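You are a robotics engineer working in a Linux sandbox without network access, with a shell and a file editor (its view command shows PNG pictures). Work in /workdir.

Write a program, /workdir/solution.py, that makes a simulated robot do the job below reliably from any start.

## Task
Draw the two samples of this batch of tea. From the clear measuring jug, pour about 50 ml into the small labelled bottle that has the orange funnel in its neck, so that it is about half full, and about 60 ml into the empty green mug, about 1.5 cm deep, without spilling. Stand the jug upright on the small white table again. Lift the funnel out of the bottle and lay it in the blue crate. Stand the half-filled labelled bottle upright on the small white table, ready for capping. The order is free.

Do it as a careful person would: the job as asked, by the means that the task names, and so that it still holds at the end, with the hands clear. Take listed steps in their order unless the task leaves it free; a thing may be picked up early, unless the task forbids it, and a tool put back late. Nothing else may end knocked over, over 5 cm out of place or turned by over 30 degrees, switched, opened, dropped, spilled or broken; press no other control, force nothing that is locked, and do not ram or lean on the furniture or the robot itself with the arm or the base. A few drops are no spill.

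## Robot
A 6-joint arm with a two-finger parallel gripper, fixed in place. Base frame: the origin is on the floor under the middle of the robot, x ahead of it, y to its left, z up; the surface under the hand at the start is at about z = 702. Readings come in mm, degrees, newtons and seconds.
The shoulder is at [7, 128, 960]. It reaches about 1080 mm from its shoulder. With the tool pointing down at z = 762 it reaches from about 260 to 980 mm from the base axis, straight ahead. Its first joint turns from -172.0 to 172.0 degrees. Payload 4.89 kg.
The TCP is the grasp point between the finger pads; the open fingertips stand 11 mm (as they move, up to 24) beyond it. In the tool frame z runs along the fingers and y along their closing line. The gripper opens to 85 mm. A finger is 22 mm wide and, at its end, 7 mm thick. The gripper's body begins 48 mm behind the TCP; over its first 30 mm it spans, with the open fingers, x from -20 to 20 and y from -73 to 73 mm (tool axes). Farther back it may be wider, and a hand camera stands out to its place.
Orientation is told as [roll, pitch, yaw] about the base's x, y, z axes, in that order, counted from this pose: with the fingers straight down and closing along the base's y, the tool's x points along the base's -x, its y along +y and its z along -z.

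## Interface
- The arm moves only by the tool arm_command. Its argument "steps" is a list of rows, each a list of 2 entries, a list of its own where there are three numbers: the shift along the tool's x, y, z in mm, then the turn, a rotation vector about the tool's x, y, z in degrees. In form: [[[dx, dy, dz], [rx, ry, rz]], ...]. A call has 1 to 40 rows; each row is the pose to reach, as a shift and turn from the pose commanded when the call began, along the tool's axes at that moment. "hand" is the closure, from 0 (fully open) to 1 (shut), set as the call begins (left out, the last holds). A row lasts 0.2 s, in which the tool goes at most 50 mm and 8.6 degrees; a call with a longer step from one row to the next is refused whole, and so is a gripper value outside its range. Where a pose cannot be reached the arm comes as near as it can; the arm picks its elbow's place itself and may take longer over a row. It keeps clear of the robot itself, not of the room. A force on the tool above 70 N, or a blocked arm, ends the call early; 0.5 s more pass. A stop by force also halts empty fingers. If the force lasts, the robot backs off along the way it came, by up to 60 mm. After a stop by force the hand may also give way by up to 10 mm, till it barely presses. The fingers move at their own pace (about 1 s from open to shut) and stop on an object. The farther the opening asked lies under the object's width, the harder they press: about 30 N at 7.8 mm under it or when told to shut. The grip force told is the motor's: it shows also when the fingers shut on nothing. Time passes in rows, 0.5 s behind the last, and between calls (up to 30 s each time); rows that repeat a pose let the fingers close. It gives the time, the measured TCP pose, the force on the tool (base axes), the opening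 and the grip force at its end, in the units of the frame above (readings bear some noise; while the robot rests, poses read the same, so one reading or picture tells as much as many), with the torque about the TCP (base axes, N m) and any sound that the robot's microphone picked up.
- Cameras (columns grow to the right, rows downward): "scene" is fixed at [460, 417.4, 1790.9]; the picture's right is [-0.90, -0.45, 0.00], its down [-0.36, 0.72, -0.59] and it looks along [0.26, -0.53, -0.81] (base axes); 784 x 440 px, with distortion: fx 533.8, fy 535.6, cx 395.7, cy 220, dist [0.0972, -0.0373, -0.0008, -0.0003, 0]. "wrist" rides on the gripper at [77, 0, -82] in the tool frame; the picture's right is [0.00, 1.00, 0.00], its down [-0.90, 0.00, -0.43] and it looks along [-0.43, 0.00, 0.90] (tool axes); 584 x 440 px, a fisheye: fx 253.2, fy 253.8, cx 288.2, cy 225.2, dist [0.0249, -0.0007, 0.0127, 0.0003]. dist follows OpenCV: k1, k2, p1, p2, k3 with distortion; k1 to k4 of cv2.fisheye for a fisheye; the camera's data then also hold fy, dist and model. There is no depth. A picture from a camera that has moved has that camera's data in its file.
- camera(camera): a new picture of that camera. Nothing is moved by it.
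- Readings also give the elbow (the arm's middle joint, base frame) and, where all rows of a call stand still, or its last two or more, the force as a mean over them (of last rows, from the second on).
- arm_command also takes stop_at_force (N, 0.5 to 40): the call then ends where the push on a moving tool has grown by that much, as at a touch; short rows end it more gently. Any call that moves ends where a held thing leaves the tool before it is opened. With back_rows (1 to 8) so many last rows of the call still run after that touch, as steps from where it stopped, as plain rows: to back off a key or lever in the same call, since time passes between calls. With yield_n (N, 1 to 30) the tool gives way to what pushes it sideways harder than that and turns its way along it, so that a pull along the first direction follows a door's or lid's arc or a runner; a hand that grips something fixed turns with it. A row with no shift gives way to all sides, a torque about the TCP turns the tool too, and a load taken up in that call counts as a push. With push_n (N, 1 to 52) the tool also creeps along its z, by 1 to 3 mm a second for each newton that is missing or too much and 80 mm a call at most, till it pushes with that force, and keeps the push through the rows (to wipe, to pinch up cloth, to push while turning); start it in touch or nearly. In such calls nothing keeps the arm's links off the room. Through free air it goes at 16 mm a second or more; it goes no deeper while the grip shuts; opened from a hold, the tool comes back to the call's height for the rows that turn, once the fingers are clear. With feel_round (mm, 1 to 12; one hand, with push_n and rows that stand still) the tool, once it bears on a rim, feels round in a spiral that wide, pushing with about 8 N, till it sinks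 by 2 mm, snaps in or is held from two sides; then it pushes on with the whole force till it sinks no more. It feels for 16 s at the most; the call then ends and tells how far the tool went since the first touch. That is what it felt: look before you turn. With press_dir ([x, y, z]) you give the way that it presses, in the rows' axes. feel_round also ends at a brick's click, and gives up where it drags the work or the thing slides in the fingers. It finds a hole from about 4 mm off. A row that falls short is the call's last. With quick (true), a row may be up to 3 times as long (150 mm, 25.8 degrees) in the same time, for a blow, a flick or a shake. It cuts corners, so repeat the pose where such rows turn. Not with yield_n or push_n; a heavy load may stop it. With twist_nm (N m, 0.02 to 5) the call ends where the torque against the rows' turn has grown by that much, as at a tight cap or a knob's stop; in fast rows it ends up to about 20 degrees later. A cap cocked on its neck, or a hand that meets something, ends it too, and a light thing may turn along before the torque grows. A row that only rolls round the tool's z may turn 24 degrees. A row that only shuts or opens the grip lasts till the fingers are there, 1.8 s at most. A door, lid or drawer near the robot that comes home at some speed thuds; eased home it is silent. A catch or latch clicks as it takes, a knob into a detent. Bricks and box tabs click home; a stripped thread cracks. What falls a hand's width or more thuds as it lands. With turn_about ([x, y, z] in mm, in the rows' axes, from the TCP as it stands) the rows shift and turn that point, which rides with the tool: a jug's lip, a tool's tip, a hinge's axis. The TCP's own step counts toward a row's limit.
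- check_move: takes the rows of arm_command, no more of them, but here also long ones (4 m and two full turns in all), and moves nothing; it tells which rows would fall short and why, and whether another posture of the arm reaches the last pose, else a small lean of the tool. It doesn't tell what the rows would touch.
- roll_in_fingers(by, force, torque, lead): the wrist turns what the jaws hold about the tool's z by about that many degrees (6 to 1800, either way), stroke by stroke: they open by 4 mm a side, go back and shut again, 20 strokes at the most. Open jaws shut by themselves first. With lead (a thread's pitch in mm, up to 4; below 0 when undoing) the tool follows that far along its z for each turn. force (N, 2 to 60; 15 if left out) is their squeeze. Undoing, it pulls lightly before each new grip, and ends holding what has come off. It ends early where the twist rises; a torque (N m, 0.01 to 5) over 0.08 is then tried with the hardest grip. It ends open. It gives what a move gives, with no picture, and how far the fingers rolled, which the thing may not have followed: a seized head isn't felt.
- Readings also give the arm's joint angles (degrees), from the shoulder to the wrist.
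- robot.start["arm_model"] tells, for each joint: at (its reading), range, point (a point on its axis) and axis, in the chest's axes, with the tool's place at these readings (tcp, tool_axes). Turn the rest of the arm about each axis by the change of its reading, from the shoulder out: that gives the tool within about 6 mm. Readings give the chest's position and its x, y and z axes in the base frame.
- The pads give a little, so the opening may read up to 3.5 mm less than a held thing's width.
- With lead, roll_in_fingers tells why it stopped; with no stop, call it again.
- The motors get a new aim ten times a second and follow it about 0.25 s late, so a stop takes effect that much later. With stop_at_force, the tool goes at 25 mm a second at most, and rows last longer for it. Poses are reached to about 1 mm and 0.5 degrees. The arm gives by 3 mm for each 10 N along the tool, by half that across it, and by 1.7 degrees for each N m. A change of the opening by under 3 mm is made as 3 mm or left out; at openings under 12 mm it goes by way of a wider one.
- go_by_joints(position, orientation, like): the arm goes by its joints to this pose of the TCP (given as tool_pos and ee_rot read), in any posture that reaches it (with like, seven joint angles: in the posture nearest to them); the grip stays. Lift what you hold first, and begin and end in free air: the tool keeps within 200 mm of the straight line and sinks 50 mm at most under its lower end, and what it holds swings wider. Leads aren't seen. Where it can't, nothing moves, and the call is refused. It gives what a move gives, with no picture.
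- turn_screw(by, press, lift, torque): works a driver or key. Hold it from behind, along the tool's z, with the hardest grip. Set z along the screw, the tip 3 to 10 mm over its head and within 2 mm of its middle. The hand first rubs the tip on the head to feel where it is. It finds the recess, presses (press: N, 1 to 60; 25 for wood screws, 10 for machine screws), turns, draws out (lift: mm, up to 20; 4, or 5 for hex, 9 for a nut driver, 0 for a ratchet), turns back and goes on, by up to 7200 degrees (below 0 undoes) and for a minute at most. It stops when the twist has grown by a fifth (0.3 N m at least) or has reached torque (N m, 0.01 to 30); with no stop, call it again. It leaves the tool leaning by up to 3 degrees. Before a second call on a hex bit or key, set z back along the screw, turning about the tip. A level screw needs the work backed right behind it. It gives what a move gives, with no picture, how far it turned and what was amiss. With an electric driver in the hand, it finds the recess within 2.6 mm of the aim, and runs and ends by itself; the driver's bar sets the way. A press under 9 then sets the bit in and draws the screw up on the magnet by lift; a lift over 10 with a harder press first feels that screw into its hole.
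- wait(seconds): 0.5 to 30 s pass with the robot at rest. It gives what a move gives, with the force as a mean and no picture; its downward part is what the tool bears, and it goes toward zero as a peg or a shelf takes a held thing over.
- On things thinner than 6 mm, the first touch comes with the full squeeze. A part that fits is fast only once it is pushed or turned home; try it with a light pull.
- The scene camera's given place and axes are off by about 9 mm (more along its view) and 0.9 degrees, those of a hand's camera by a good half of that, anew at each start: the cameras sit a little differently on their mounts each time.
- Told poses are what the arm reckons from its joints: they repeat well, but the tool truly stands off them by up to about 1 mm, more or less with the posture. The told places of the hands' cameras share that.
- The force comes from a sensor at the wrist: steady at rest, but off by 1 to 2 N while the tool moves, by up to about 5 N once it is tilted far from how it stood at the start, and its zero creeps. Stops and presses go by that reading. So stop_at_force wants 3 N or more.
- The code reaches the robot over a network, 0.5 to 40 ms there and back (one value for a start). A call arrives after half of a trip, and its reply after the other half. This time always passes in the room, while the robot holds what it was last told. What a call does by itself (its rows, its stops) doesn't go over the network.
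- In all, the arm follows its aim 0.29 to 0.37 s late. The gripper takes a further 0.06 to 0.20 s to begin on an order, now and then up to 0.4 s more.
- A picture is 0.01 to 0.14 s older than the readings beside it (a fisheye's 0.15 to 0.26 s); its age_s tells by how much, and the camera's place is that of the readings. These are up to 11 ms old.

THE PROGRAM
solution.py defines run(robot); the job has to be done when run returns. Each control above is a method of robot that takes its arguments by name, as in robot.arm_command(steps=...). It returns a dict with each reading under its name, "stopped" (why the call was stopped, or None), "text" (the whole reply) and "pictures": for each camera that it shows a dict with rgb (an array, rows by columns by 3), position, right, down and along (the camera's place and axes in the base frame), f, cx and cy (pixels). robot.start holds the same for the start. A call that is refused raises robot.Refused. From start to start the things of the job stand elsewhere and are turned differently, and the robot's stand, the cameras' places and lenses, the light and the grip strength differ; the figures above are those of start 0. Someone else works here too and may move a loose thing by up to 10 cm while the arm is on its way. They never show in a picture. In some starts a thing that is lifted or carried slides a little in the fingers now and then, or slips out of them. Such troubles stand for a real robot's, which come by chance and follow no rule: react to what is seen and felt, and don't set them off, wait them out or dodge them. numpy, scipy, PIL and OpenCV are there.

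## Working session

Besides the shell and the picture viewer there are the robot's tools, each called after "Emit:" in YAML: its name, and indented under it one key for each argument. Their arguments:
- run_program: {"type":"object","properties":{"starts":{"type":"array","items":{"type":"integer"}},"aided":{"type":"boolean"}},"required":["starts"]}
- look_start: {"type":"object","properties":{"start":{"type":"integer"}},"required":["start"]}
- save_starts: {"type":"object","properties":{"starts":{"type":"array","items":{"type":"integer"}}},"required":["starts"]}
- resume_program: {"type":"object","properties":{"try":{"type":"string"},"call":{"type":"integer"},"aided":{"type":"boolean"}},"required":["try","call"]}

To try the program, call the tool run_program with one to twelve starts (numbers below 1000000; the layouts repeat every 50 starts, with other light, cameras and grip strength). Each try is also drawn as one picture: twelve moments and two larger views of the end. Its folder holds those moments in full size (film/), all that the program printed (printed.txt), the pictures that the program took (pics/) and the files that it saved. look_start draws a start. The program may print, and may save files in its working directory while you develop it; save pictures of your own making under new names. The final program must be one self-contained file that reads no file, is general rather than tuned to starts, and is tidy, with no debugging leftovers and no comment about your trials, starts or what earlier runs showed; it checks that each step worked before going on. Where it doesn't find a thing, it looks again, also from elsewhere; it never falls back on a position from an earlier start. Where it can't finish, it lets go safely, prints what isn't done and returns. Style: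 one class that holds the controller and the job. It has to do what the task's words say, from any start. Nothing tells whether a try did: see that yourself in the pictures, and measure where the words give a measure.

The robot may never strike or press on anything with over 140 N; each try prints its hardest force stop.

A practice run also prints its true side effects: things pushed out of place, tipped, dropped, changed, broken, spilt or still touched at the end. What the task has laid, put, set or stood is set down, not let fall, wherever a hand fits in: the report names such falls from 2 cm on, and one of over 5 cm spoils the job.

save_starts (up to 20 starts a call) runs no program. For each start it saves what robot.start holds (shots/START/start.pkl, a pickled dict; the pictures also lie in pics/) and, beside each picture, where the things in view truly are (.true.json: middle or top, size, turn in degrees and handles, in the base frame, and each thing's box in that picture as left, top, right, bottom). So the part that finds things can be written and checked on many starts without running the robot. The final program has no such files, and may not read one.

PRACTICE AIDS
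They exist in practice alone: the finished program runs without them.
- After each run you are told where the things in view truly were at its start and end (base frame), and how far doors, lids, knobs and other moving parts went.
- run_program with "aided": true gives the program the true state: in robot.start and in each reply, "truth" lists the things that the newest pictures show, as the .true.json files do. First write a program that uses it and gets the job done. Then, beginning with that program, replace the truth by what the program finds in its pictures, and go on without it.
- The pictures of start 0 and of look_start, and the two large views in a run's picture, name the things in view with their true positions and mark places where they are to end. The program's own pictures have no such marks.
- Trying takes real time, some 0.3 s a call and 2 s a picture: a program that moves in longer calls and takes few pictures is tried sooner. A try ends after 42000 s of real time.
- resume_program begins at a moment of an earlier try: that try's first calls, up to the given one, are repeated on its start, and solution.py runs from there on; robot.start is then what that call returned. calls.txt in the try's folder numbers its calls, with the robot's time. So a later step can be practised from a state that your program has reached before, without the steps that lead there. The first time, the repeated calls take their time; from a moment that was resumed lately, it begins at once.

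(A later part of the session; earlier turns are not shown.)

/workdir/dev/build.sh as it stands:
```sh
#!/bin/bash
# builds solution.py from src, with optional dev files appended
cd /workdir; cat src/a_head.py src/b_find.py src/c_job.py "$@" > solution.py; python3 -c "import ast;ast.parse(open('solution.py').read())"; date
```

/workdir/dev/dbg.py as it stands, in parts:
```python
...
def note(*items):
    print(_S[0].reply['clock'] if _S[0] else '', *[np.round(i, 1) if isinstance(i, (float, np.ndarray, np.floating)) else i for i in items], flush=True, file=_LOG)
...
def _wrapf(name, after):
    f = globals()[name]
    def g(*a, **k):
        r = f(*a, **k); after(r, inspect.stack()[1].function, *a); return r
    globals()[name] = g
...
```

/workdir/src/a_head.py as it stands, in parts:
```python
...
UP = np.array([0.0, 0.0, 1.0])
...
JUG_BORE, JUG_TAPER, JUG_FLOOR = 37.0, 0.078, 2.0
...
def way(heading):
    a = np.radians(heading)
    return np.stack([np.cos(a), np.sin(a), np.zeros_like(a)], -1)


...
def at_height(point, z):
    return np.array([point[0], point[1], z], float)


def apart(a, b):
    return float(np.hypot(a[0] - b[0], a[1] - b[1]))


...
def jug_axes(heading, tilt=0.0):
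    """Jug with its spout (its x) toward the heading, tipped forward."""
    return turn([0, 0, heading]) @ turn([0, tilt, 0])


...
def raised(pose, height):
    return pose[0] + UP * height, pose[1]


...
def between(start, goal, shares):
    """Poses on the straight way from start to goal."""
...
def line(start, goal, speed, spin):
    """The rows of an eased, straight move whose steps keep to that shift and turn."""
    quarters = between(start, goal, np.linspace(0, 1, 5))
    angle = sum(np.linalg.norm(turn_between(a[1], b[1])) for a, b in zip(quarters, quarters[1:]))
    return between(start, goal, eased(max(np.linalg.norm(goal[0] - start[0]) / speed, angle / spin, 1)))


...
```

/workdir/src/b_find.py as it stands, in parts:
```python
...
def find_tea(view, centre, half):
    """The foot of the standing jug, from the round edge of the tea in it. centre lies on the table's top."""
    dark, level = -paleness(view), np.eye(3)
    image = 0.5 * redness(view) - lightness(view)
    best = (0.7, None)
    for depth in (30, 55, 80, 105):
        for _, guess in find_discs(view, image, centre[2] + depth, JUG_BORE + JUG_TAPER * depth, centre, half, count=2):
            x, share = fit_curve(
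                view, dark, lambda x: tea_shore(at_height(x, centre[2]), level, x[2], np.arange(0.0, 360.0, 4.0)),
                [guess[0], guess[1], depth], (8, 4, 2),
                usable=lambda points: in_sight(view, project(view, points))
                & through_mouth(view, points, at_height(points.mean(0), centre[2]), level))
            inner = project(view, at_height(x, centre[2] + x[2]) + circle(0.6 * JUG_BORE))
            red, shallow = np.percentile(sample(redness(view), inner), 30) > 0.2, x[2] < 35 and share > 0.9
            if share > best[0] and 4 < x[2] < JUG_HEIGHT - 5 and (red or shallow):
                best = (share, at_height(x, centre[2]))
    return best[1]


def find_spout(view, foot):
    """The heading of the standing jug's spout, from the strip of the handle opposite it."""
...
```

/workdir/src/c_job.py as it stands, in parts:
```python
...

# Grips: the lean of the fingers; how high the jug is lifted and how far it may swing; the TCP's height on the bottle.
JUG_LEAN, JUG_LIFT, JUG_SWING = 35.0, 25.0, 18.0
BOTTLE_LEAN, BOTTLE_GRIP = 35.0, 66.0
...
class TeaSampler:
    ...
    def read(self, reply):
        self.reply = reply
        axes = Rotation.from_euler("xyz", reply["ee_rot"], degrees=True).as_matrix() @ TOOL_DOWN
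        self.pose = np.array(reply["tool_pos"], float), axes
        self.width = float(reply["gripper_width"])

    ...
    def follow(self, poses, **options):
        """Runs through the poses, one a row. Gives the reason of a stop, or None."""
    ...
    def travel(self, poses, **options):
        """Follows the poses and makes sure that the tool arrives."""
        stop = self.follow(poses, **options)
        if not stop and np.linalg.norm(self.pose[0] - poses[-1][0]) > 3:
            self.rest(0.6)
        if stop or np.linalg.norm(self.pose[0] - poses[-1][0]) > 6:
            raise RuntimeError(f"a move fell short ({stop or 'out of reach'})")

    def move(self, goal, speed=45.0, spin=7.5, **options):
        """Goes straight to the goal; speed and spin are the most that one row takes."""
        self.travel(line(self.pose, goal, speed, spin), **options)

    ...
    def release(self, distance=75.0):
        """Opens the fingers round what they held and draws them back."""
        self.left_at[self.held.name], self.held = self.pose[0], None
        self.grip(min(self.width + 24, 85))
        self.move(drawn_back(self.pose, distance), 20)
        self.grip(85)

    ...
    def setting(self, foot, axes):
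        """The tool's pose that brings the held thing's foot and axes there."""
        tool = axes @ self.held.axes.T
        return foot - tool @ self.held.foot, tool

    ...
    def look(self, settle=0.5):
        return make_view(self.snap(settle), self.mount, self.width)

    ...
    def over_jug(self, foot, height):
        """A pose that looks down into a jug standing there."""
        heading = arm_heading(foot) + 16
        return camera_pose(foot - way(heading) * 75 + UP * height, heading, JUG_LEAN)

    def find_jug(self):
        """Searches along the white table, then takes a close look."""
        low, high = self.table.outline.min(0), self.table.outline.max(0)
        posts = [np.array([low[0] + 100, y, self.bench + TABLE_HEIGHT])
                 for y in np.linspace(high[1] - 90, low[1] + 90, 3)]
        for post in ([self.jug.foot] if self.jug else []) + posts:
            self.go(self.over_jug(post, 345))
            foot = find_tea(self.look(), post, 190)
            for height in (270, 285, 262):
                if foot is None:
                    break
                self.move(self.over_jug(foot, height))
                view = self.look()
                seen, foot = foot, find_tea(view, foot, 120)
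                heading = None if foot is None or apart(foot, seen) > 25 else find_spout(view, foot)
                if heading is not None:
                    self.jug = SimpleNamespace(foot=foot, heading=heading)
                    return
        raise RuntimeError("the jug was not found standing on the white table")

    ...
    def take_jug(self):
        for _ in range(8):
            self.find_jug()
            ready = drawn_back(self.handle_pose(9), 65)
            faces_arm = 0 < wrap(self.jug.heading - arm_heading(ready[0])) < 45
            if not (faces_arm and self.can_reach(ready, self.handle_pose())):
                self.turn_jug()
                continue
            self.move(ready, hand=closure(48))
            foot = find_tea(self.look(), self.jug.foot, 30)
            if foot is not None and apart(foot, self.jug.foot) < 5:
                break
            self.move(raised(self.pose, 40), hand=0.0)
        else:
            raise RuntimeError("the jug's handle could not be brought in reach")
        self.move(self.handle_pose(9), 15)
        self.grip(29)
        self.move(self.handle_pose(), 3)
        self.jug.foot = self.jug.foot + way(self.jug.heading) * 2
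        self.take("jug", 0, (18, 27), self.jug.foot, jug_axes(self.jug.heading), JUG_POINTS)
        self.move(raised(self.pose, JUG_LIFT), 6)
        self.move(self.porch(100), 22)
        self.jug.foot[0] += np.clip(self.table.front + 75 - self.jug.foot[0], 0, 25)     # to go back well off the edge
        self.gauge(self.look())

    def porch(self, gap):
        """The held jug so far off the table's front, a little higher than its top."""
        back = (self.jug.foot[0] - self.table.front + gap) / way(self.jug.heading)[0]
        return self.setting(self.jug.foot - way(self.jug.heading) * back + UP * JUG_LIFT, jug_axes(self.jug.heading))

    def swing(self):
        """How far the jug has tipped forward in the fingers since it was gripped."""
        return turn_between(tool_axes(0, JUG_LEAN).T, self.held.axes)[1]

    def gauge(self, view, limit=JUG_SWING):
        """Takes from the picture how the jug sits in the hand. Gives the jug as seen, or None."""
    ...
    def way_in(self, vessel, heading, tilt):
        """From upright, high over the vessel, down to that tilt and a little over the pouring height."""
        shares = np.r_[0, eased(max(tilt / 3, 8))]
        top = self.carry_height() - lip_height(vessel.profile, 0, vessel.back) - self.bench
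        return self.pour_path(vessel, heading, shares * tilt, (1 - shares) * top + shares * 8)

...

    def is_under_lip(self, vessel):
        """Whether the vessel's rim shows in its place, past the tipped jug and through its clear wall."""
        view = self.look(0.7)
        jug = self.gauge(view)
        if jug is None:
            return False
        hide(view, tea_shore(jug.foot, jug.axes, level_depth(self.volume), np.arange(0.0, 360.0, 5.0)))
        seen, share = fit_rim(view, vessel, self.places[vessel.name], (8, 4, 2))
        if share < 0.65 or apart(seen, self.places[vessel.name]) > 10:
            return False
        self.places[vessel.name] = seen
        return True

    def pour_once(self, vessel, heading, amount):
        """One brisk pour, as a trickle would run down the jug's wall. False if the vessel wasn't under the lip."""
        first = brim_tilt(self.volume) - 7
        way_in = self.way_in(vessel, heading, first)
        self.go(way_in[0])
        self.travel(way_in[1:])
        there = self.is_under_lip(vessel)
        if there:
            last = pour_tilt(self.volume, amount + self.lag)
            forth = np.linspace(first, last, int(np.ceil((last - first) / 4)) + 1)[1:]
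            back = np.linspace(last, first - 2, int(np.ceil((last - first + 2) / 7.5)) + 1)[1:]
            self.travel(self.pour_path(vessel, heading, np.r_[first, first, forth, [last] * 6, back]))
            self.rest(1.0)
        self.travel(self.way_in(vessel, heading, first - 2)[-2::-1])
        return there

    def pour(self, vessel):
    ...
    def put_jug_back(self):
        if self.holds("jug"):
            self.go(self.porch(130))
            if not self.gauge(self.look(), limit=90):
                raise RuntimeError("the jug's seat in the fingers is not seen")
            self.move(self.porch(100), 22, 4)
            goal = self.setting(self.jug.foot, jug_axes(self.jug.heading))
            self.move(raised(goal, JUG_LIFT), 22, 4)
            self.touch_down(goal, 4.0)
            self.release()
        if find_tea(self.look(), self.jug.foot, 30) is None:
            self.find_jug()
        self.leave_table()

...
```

Emit:
run_program:
  starts: [5001,5004,5008,5013,5015,5016,5019,5021,5025,5029,5033,5036]

```text
start 5001: the program ran to its end; ended at 221 s after 136 calls; force stops 0; side effects: none; picture: runs/038_start5001/film.png
truly, at the start (base frame, mm): measuring jug middle [907.0, 81.0, 1009.0], turned 10.0 degrees; labelled sample bottle middle [570.0, -100.0, 756.0], turned -90.0 degrees; tasting mug middle [349.0, -39.0, 749.0], turned 109.0 degrees; white lap table top [965.0, -100.0, 949.0], turned -90.0 degrees; small orange funnel middle [570.0, -100.0, 815.0], turned -90.0 degrees; crate top [526.0, -325.0, 714.0], turned -86.0 degrees
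truly, at the end (base frame, mm): measuring jug middle [908.0, 81.0, 1009.0], turned 10.0 degrees; labelled sample bottle middle [864.0, -287.0, 1003.0], turned -103.0 degrees; tasting mug middle [349.0, -39.0, 749.0], turned 109.0 degrees; white lap table top [965.0, -100.0, 949.0], turned -90.0 degrees; small orange funnel middle [488.0, -344.0, 735.0], turned -59.0 degrees; crate top [526.0, -325.0, 714.0], turned -86.0 degrees
truly, parts that move: right table leg turns from 0 (shut) to 99 (open) degrees: -0 at the start, -0 to -0 on the way, -0 at the end
Poured 66 ml into the mug.
Poured 51 ml into the funnel.
The job is done.

start 5004: the program ran to its end; ended at 234 s after 142 calls; force stops 0; side effects: none; picture: runs/038_start5004/film.png
truly, at the start (base frame, mm): measuring jug middle [907.0, 181.0, 1009.0], turned 10.0 degrees; labelled sample bottle middle [570.0, 0.0, 756.0], turned -90.0 degrees; tasting mug middle [534.0, 163.0, 749.0], turned 46.0 degrees; white lap table top [965.0, 0.0, 949.0], turned -90.0 degrees; small orange funnel middle [570.0, 0.0, 815.0], turned -90.0 degrees; crate top [450.0, -351.0, 714.0], turned -74.0 degrees
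truly, at the end (base frame, mm): measuring jug middle [909.0, 182.0, 1009.0], turned 10.0 degrees; labelled sample bottle middle [864.0, -183.0, 1003.0], turned -137.0 degrees; tasting mug middle [534.0, 163.0, 749.0], turned 46.0 degrees; white lap table top [965.0, 0.0, 949.0], turned -90.0 degrees; small orange funnel middle [420.0, -383.0, 735.0], turned -37.0 degrees; crate top [450.0, -351.0, 714.0], turned -74.0 degrees
truly, parts that move: right table leg turns from 0 (shut) to 99 (open) degrees: -0 at the start, -0 to -0 on the way, -0 at the end
Poured 64 ml into the mug.
Poured 53 ml into the funnel.
The job is done.

start 5008: the program ran to its end; ended at 219 s after 133 calls; force stops 0; side effects: none; picture: runs/038_start5008/film.png
truly, at the start (base frame, mm): measuring jug middle [957.0, 81.0, 1009.0], turned 10.0 degrees; labelled sample bottle middle [620.0, -100.0, 756.0], turned -90.0 degrees; tasting mug middle [727.0, 108.0, 749.0], turned -169.0 degrees; white lap table top [1015.0, -100.0, 949.0], turned -90.0 degrees; small orange funnel middle [620.0, -100.0, 815.0], turned -90.0 degrees; crate top [358.0, -302.0, 714.0], turned -53.0 degrees; open tea bottle middle [940.0, -105.0, 1003.0], turned 50.0 degrees; open tea bottle middle [942.0, -5.0, 1003.0], turned -20.0 degrees
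truly, at the end (base frame, mm): measuring jug middle [959.0, 81.0, 1009.0], turned 10.0 degrees; labelled sample bottle middle [913.0, -284.0, 1003.0], turned -135.0 degrees; tasting mug middle [727.0, 108.0, 749.0], turned -169.0 degrees; white lap table top [1015.0, -100.0, 949.0], turned -90.0 degrees; small orange funnel middle [334.0, -338.0, 735.0], turned -12.0 degrees; crate top [358.0, -302.0, 714.0], turned -53.0 degrees
truly, parts that move: left table leg turns from 0 (shut) to 99 (open) degrees: -0 at the start, -0 to -0 on the way, -0 at the end; phone side button slides from 0 (shut) to 1 (open) mm: -0 at the start, -0 to -0 on the way, -0 at the end; right table leg turns from 0 (shut) to 99 (open) degrees: -0 at the start, -0 to -0 on the way, -0 at the end
Poured 63 ml into the mug.
Poured 54 ml into the funnel.
The job is done.

start 5013: the program ran to its end; ended at 223 s after 140 calls; force stops 0; side effects: none; picture: runs/038_start5013/film.png
truly, at the start (base frame, mm): measuring jug middle [907.0, 81.0, 1009.0], turned 10.0 degrees; labelled sample bottle middle [570.0, -100.0, 756.0], turned -90.0 degrees; tasting mug middle [382.0, 0.0, 749.0], turned 85.0 degrees; small orange funnel middle [570.0, -100.0, 815.0], turned -90.0 degrees; crate top [374.0, -508.0, 714.0], turned 74.0 degrees
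truly, at the end (base frame, mm): measuring jug middle [909.0, 82.0, 1009.0], turned 10.0 degrees; labelled sample bottle middle [866.0, -289.0, 1003.0], turned -133.0 degrees; tasting mug middle [382.0, 0.0, 749.0], turned 85.0 degrees; white lap table top [965.0, -100.0, 949.0], turned -90.0 degrees; small orange funnel middle [340.0, -475.0, 735.0], turned -123.0 degrees; crate top [374.0, -508.0, 714.0], turned 74.0 degrees
truly, parts that move: right table leg turns from 0 (shut) to 99 (open) degrees: -0 at the start, -0 to -0 on the way, -0 at the end; left table leg turns from 0 (shut) to 99 (open) degrees: -0 at the start, -0 to -0 on the way, -0 at the end
Poured 62 ml into the mug.
Poured 50 ml into the funnel.
The job is done.

start 5015: the program ran to its end; ended at 228 s after 138 calls; force stops 0; side effects: none; picture: runs/038_start5015/film.png
truly, at the start (base frame, mm): measuring jug middle [957.0, 81.0, 1009.0], turned 10.0 degrees; labelled sample bottle middle [620.0, -100.0, 756.0], turned -90.0 degrees; tasting mug middle [751.0, 101.0, 749.0], turned 29.0 degrees; white lap table top [1015.0, -100.0, 949.0], turned -90.0 degrees; small orange funnel middle [620.0, -100.0, 815.0], turned -90.0 degrees; crate top [388.0, -208.0, 714.0], turned -163.0 degrees
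truly, at the end (base frame, mm): measuring jug middle [959.0, 82.0, 1009.0], turned 10.0 degrees; labelled sample bottle middle [914.0, -284.0, 1003.0], turned -133.0 degrees; tasting mug middle [751.0, 101.0, 749.0], turned 29.0 degrees; white lap table top [1015.0, -100.0, 949.0], turned -90.0 degrees; small orange funnel middle [359.0, -173.0, 735.0], turned -124.0 degrees; crate top [388.0, -208.0, 714.0], turned -163.0 degrees
truly, parts that move: left table leg turns from 0 (shut) to 99 (open) degrees: -0 at the start, -0 to -0 on the way, -0 at the end; phone side button slides from 0 (shut) to 1 (open) mm: -0 at the start, -0 to -0 on the way, -0 at the end; right table leg turns from 0 (shut) to 99 (open) degrees: -0 at the start, -0 to -0 on the way, -0 at the end
Poured 61 ml into the mug.
Poured 54 ml into the funnel.
The job is done.

start 5016: the program ran to its end; ended at 234 s after 139 calls; force stops 0; side effects: none; picture: runs/038_start5016/film.png
truly, at the start (base frame, mm): measuring jug middle [957.0, 131.0, 1009.0], turned 10.0 degrees; labelled sample bottle middle [620.0, -50.0, 756.0], turned -90.0 degrees; tasting mug middle [350.0, 87.0, 749.0], turned -120.0 degrees; white lap table top [1015.0, -50.0, 949.0], turned -90.0 degrees; small orange funnel middle [620.0, -50.0, 815.0], turned -90.0 degrees; crate top [639.0, -324.0, 714.0], turned 159.0 degrees
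truly, at the end (base frame, mm): measuring jug middle [959.0, 132.0, 1009.0], turned 10.0 degrees; labelled sample bottle middle [916.0, -236.0, 1003.0], turned -137.0 degrees; tasting mug middle [350.0, 87.0, 749.0], turned -120.0 degrees; white lap table top [1015.0, -50.0, 949.0], turned -90.0 degrees; small orange funnel middle [617.0, -348.0, 735.0], turned -29.0 degrees; crate top [639.0, -324.0, 714.0], turned 159.0 degrees
truly, parts that move: right table leg turns from 0 (shut) to 99 (open) degrees: -0 at the start, -0 to -0 on the way, -0 at the end
Poured 61 ml into the mug.
Poured 56 ml into the funnel.
The job is done.

start 5019: the program ran to its end; ended at 232 s after 142 calls; force stops 0; side effects: none; picture: runs/038_start5019/film.png
truly, at the start (base frame, mm): measuring jug middle [907.0, 131.0, 1009.0], turned 10.0 degrees; labelled sample bottle middle [570.0, -50.0, 756.0], turned -90.0 degrees; tasting mug middle [327.0, 112.0, 749.0], turned -50.0 degrees; white lap table top [965.0, -50.0, 949.0], turned -90.0 degrees; small orange funnel middle [570.0, -50.0, 815.0], turned -90.0 degrees; crate top [362.0, -390.0, 714.0], turned -74.0 degrees
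truly, at the end (base frame, mm): measuring jug middle [908.0, 132.0, 1009.0], turned 10.0 degrees; labelled sample bottle middle [863.0, -235.0, 1003.0], turned -137.0 degrees; tasting mug middle [327.0, 112.0, 749.0], turned -50.0 degrees; small orange funnel middle [328.0, -421.0, 735.0], turned -38.0 degrees; crate top [362.0, -390.0, 714.0], turned -74.0 degrees
truly, parts that move: right table leg turns from 0 (shut) to 99 (open) degrees: -0 at the start, -0 to -0 on the way, -0 at the end; left table leg turns from 0 (shut) to 99 (open) degrees: -0 at the start, -0 to -0 on the way, -0 at the end
Poured 63 ml into the mug.
Poured 53 ml into the funnel.
The job is done.

start 5021: the program ran to its end; ended at 321 s after 188 calls; force stops 0; side effects: none; picture: runs/038_start5021/film.png
truly, at the start (base frame, mm): measuring jug middle [957.0, 131.0, 1009.0], turned 10.0 degrees; labelled sample bottle middle [620.0, -50.0, 756.0], turned -90.0 degrees; tasting mug middle [452.0, -37.0, 749.0], turned 84.0 degrees; white lap table top [1015.0, -50.0, 949.0], turned -90.0 degrees; small orange funnel middle [620.0, -50.0, 815.0], turned -90.0 degrees; crate top [462.0, -313.0, 714.0], turned -19.0 degrees
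truly, at the end (base frame, mm): measuring jug middle [958.0, 125.0, 1009.0], turned 18.0 degrees; labelled sample bottle middle [917.0, -236.0, 1003.0], turned -136.0 degrees; tasting mug middle [452.0, -37.0, 749.0], turned 84.0 degrees; white lap table top [1015.0, -50.0, 949.0], turned -90.0 degrees; small orange funnel middle [432.0, -347.0, 735.0], turned -37.0 degrees; crate top [462.0, -313.0, 714.0], turned -19.0 degrees
truly, parts that move: right table leg turns from 0 (shut) to 99 (open) degrees: -0 at the start, -0 to -0 on the way, -0 at the end
Trouble: row 1 steps farther than a row can; nothing moved.
Trouble: the jug has swung in the fingers.
Poured 60 ml into the mug.
Poured 51 ml into the funnel.
The job is done.

start 5025: the program ran to its end; ended at 171 s after 109 calls; force stops 0; side effects: spilled 60 ml or g; jug is still touched; something was spilt; picture: runs/038_start5025/film.png
truly, at the start (base frame, mm): measuring jug middle [909.0, 132.0, 1009.0], turned -179.0 degrees; labelled sample bottle middle [570.0, -50.0, 756.0], turned -90.0 degrees; tasting mug middle [478.0, 154.0, 749.0], turned 64.0 degrees; white lap table top [965.0, -50.0, 949.0], turned -90.0 degrees; small orange funnel middle [570.0, -50.0, 815.0], turned -90.0 degrees; crate top [384.0, -206.0, 714.0], turned -99.0 degrees; blue bottle cap middle [255.0, 524.0, 862.0], turned -70.0 degrees
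truly, at the end (base frame, mm): measuring jug middle [670.0, 103.0, 848.0], turned 20.0 degrees; labelled sample bottle middle [570.0, -50.0, 756.0], turned -90.0 degrees; tasting mug middle [478.0, 154.0, 749.0], turned 64.0 degrees; white lap table top [965.0, -50.0, 949.0], turned -90.0 degrees; small orange funnel middle [570.0, -50.0, 815.0], turned -90.0 degrees; open tea bottle middle [892.0, 45.0, 1003.0], turned -20.0 degrees; open tea bottle middle [890.0, -55.0, 1003.0], turned 50.0 degrees; open tea bottle middle [974.0, 42.0, 1003.0], turned -90.0 degrees; white lap table middle [956.0, -51.0, 932.0], turned -90.0 degrees; left table leg middle [965.0, 160.0, 775.0], turned to -0.0 degrees (shut 0.0, open 99.0); white screw cap middle [942.0, -136.0, 956.0], turned -90.0 degrees; small tea bottle middle [1025.0, 76.0, 1003.0], turned -90.0 degrees; white screw cap middle [927.0, -170.0, 956.0], turned 120.0 degrees; big plastic jar middle [937.0, 344.0, 838.0], turned -90.0 degrees; small tea bottle middle [1026.0, 22.0, 1003.0], turned -43.0 degrees; white screw cap middle [1025.0, 76.0, 1053.0], turned -90.0 degrees
truly, parts that move: left table leg turns from 0 (shut) to 99 (open) degrees: -0 at the start, -0 to -0 on the way, -0 at the end
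Trouble: the jug has swung in the fingers.
Trouble: a move fell short (out of reach).
Trouble: a move fell short (out of reach).
Trouble: a move fell short (out of reach).
Trouble: a move fell short (out of reach).
Trouble: a move fell short (out of reach).
Trouble: a move fell short (out of reach).
Trouble: a move fell short (out of reach).
Trouble: a move fell short (out of reach).
Trouble: a move fell short (out of reach).
Trouble: a move fell short (stopped in row 19: the arm was blocked (forearm on something outside); the commanded pose is now the measured one).
Trouble: a move fell short (stopped in row 11: the arm was blocked (forearm on something outside); the commanded pose is now the measured one).
Trouble: a move fell short (stopped in row 11: the arm was blocked (forearm on something outside); the commanded pose is now the measured one).
Trouble: a move fell short (stopped in row 11: the arm was blocked (forearm on something outside); the commanded pose is now the measured one).
Trouble: a move fell short (stopped in row 11: the arm was blocked (forearm on something outside); the commanded pose is now the measured one).
Not done: pour the mug's sample; pour the bottle's sample; stand the jug on the white table; lay the funnel in the crate; stand the bottle on the white table.

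start 5029: the program ran to its end; ended at 238 s after 140 calls; force stops 0; side effects: none; picture: runs/038_start5029/film.png
truly, at the start (base frame, mm): measuring jug middle [907.0, 81.0, 1009.0], turned 10.0 degrees; labelled sample bottle middle [570.0, -100.0, 756.0], turned -90.0 degrees; tasting mug middle [347.0, 8.0, 749.0], turned -174.0 degrees; white lap table top [965.0, -100.0, 949.0], turned -90.0 degrees; small orange funnel middle [570.0, -100.0, 815.0], turned -90.0 degrees; crate top [317.0, -290.0, 714.0], turned -149.0 degrees; blue bottle cap middle [256.0, 474.0, 862.0], turned -70.0 degrees
truly, at the end (base frame, mm): measuring jug middle [909.0, 82.0, 1009.0], turned 10.0 degrees; labelled sample bottle middle [864.0, -286.0, 1003.0], turned -133.0 degrees; tasting mug middle [347.0, 8.0, 749.0], turned -174.0 degrees; white lap table top [965.0, -100.0, 949.0], turned -90.0 degrees; small orange funnel middle [288.0, -261.0, 735.0], turned -108.0 degrees; crate top [317.0, -290.0, 714.0], turned -149.0 degrees
truly, parts that move: phone side button slides from 0 (shut) to 1 (open) mm: -0 at the start, -0 to -0 on the way, -0 at the end; left stock cupboard door turns from 0 (shut) to 108 (open) degrees: 0 at the start, 0 to 0 on the way, 0 at the end; right table leg turns from 0 (shut) to 99 (open) degrees: -0 at the start, -0 to -0 on the way, -0 at the end
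Poured 62 ml into the mug.
Poured 52 ml into the funnel.
The job is done.

start 5033: the program ran to its end; ended at 222 s after 138 calls; force stops 0; side effects: none; picture: runs/038_start5033/film.png
truly, at the start (base frame, mm): measuring jug middle [907.0, 131.0, 1009.0], turned 10.0 degrees; labelled sample bottle middle [570.0, -50.0, 756.0], turned -90.0 degrees; tasting mug middle [282.0, 93.0, 749.0], turned 159.0 degrees; white lap table top [965.0, -50.0, 949.0], turned -90.0 degrees; small orange funnel middle [570.0, -50.0, 815.0], turned -90.0 degrees; crate top [365.0, -384.0, 714.0], turned -96.0 degrees
truly, at the end (base frame, mm): measuring jug middle [906.0, 126.0, 1009.0], turned 15.0 degrees; labelled sample bottle middle [865.0, -236.0, 1003.0], turned -135.0 degrees; tasting mug middle [282.0, 93.0, 749.0], turned 159.0 degrees; white lap table top [965.0, -50.0, 949.0], turned -90.0 degrees; small orange funnel middle [334.0, -393.0, 735.0], turned -69.0 degrees; crate top [365.0, -384.0, 714.0], turned -96.0 degrees
truly, parts that move: right table leg turns from 0 (shut) to 99 (open) degrees: -0 at the start, -0 to -0 on the way, -0 at the end; left table leg turns from 0 (shut) to 99 (open) degrees: -0 at the start, -0 to -0 on the way, -0 at the end
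Poured 63 ml into the mug.
Poured 55 ml into the funnel.
The job is done.

start 5036: the program ran to its end; ended at 222 s after 132 calls; force stops 0; side effects: none; picture: runs/038_start5036/film.png
truly, at the start (base frame, mm): measuring jug middle [957.0, 81.0, 1009.0], turned 10.0 degrees; labelled sample bottle middle [620.0, -100.0, 756.0], turned -90.0 degrees; tasting mug middle [825.0, 91.0, 749.0], turned -45.0 degrees; white lap table top [1015.0, -100.0, 949.0], turned -90.0 degrees; small orange funnel middle [620.0, -100.0, 815.0], turned -90.0 degrees; crate top [594.0, -545.0, 714.0], turned -5.0 degrees
truly, at the end (base frame, mm): measuring jug middle [959.0, 82.0, 1009.0], turned 10.0 degrees; labelled sample bottle middle [914.0, -284.0, 1003.0], turned -134.0 degrees; tasting mug middle [825.0, 91.0, 749.0], turned -45.0 degrees; white lap table top [1015.0, -100.0, 949.0], turned -90.0 degrees; small orange funnel middle [562.0, -582.0, 735.0], turned -18.0 degrees; crate top [594.0, -545.0, 714.0], turned -5.0 degrees
truly, parts that move: left table leg turns from 0 (shut) to 99 (open) degrees: -0 at the start, -0 to -0 on the way, -0 at the end; phone side button slides from 0 (shut) to 1 (open) mm: -0 at the start, -0 to -0 on the way, -0 at the end; right table leg turns from 0 (shut) to 99 (open) degrees: -0 at the start, -0 to -0 on the way, -0 at the end
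Poured 64 ml into the mug.
Poured 51 ml into the funnel.
The job is done.
```

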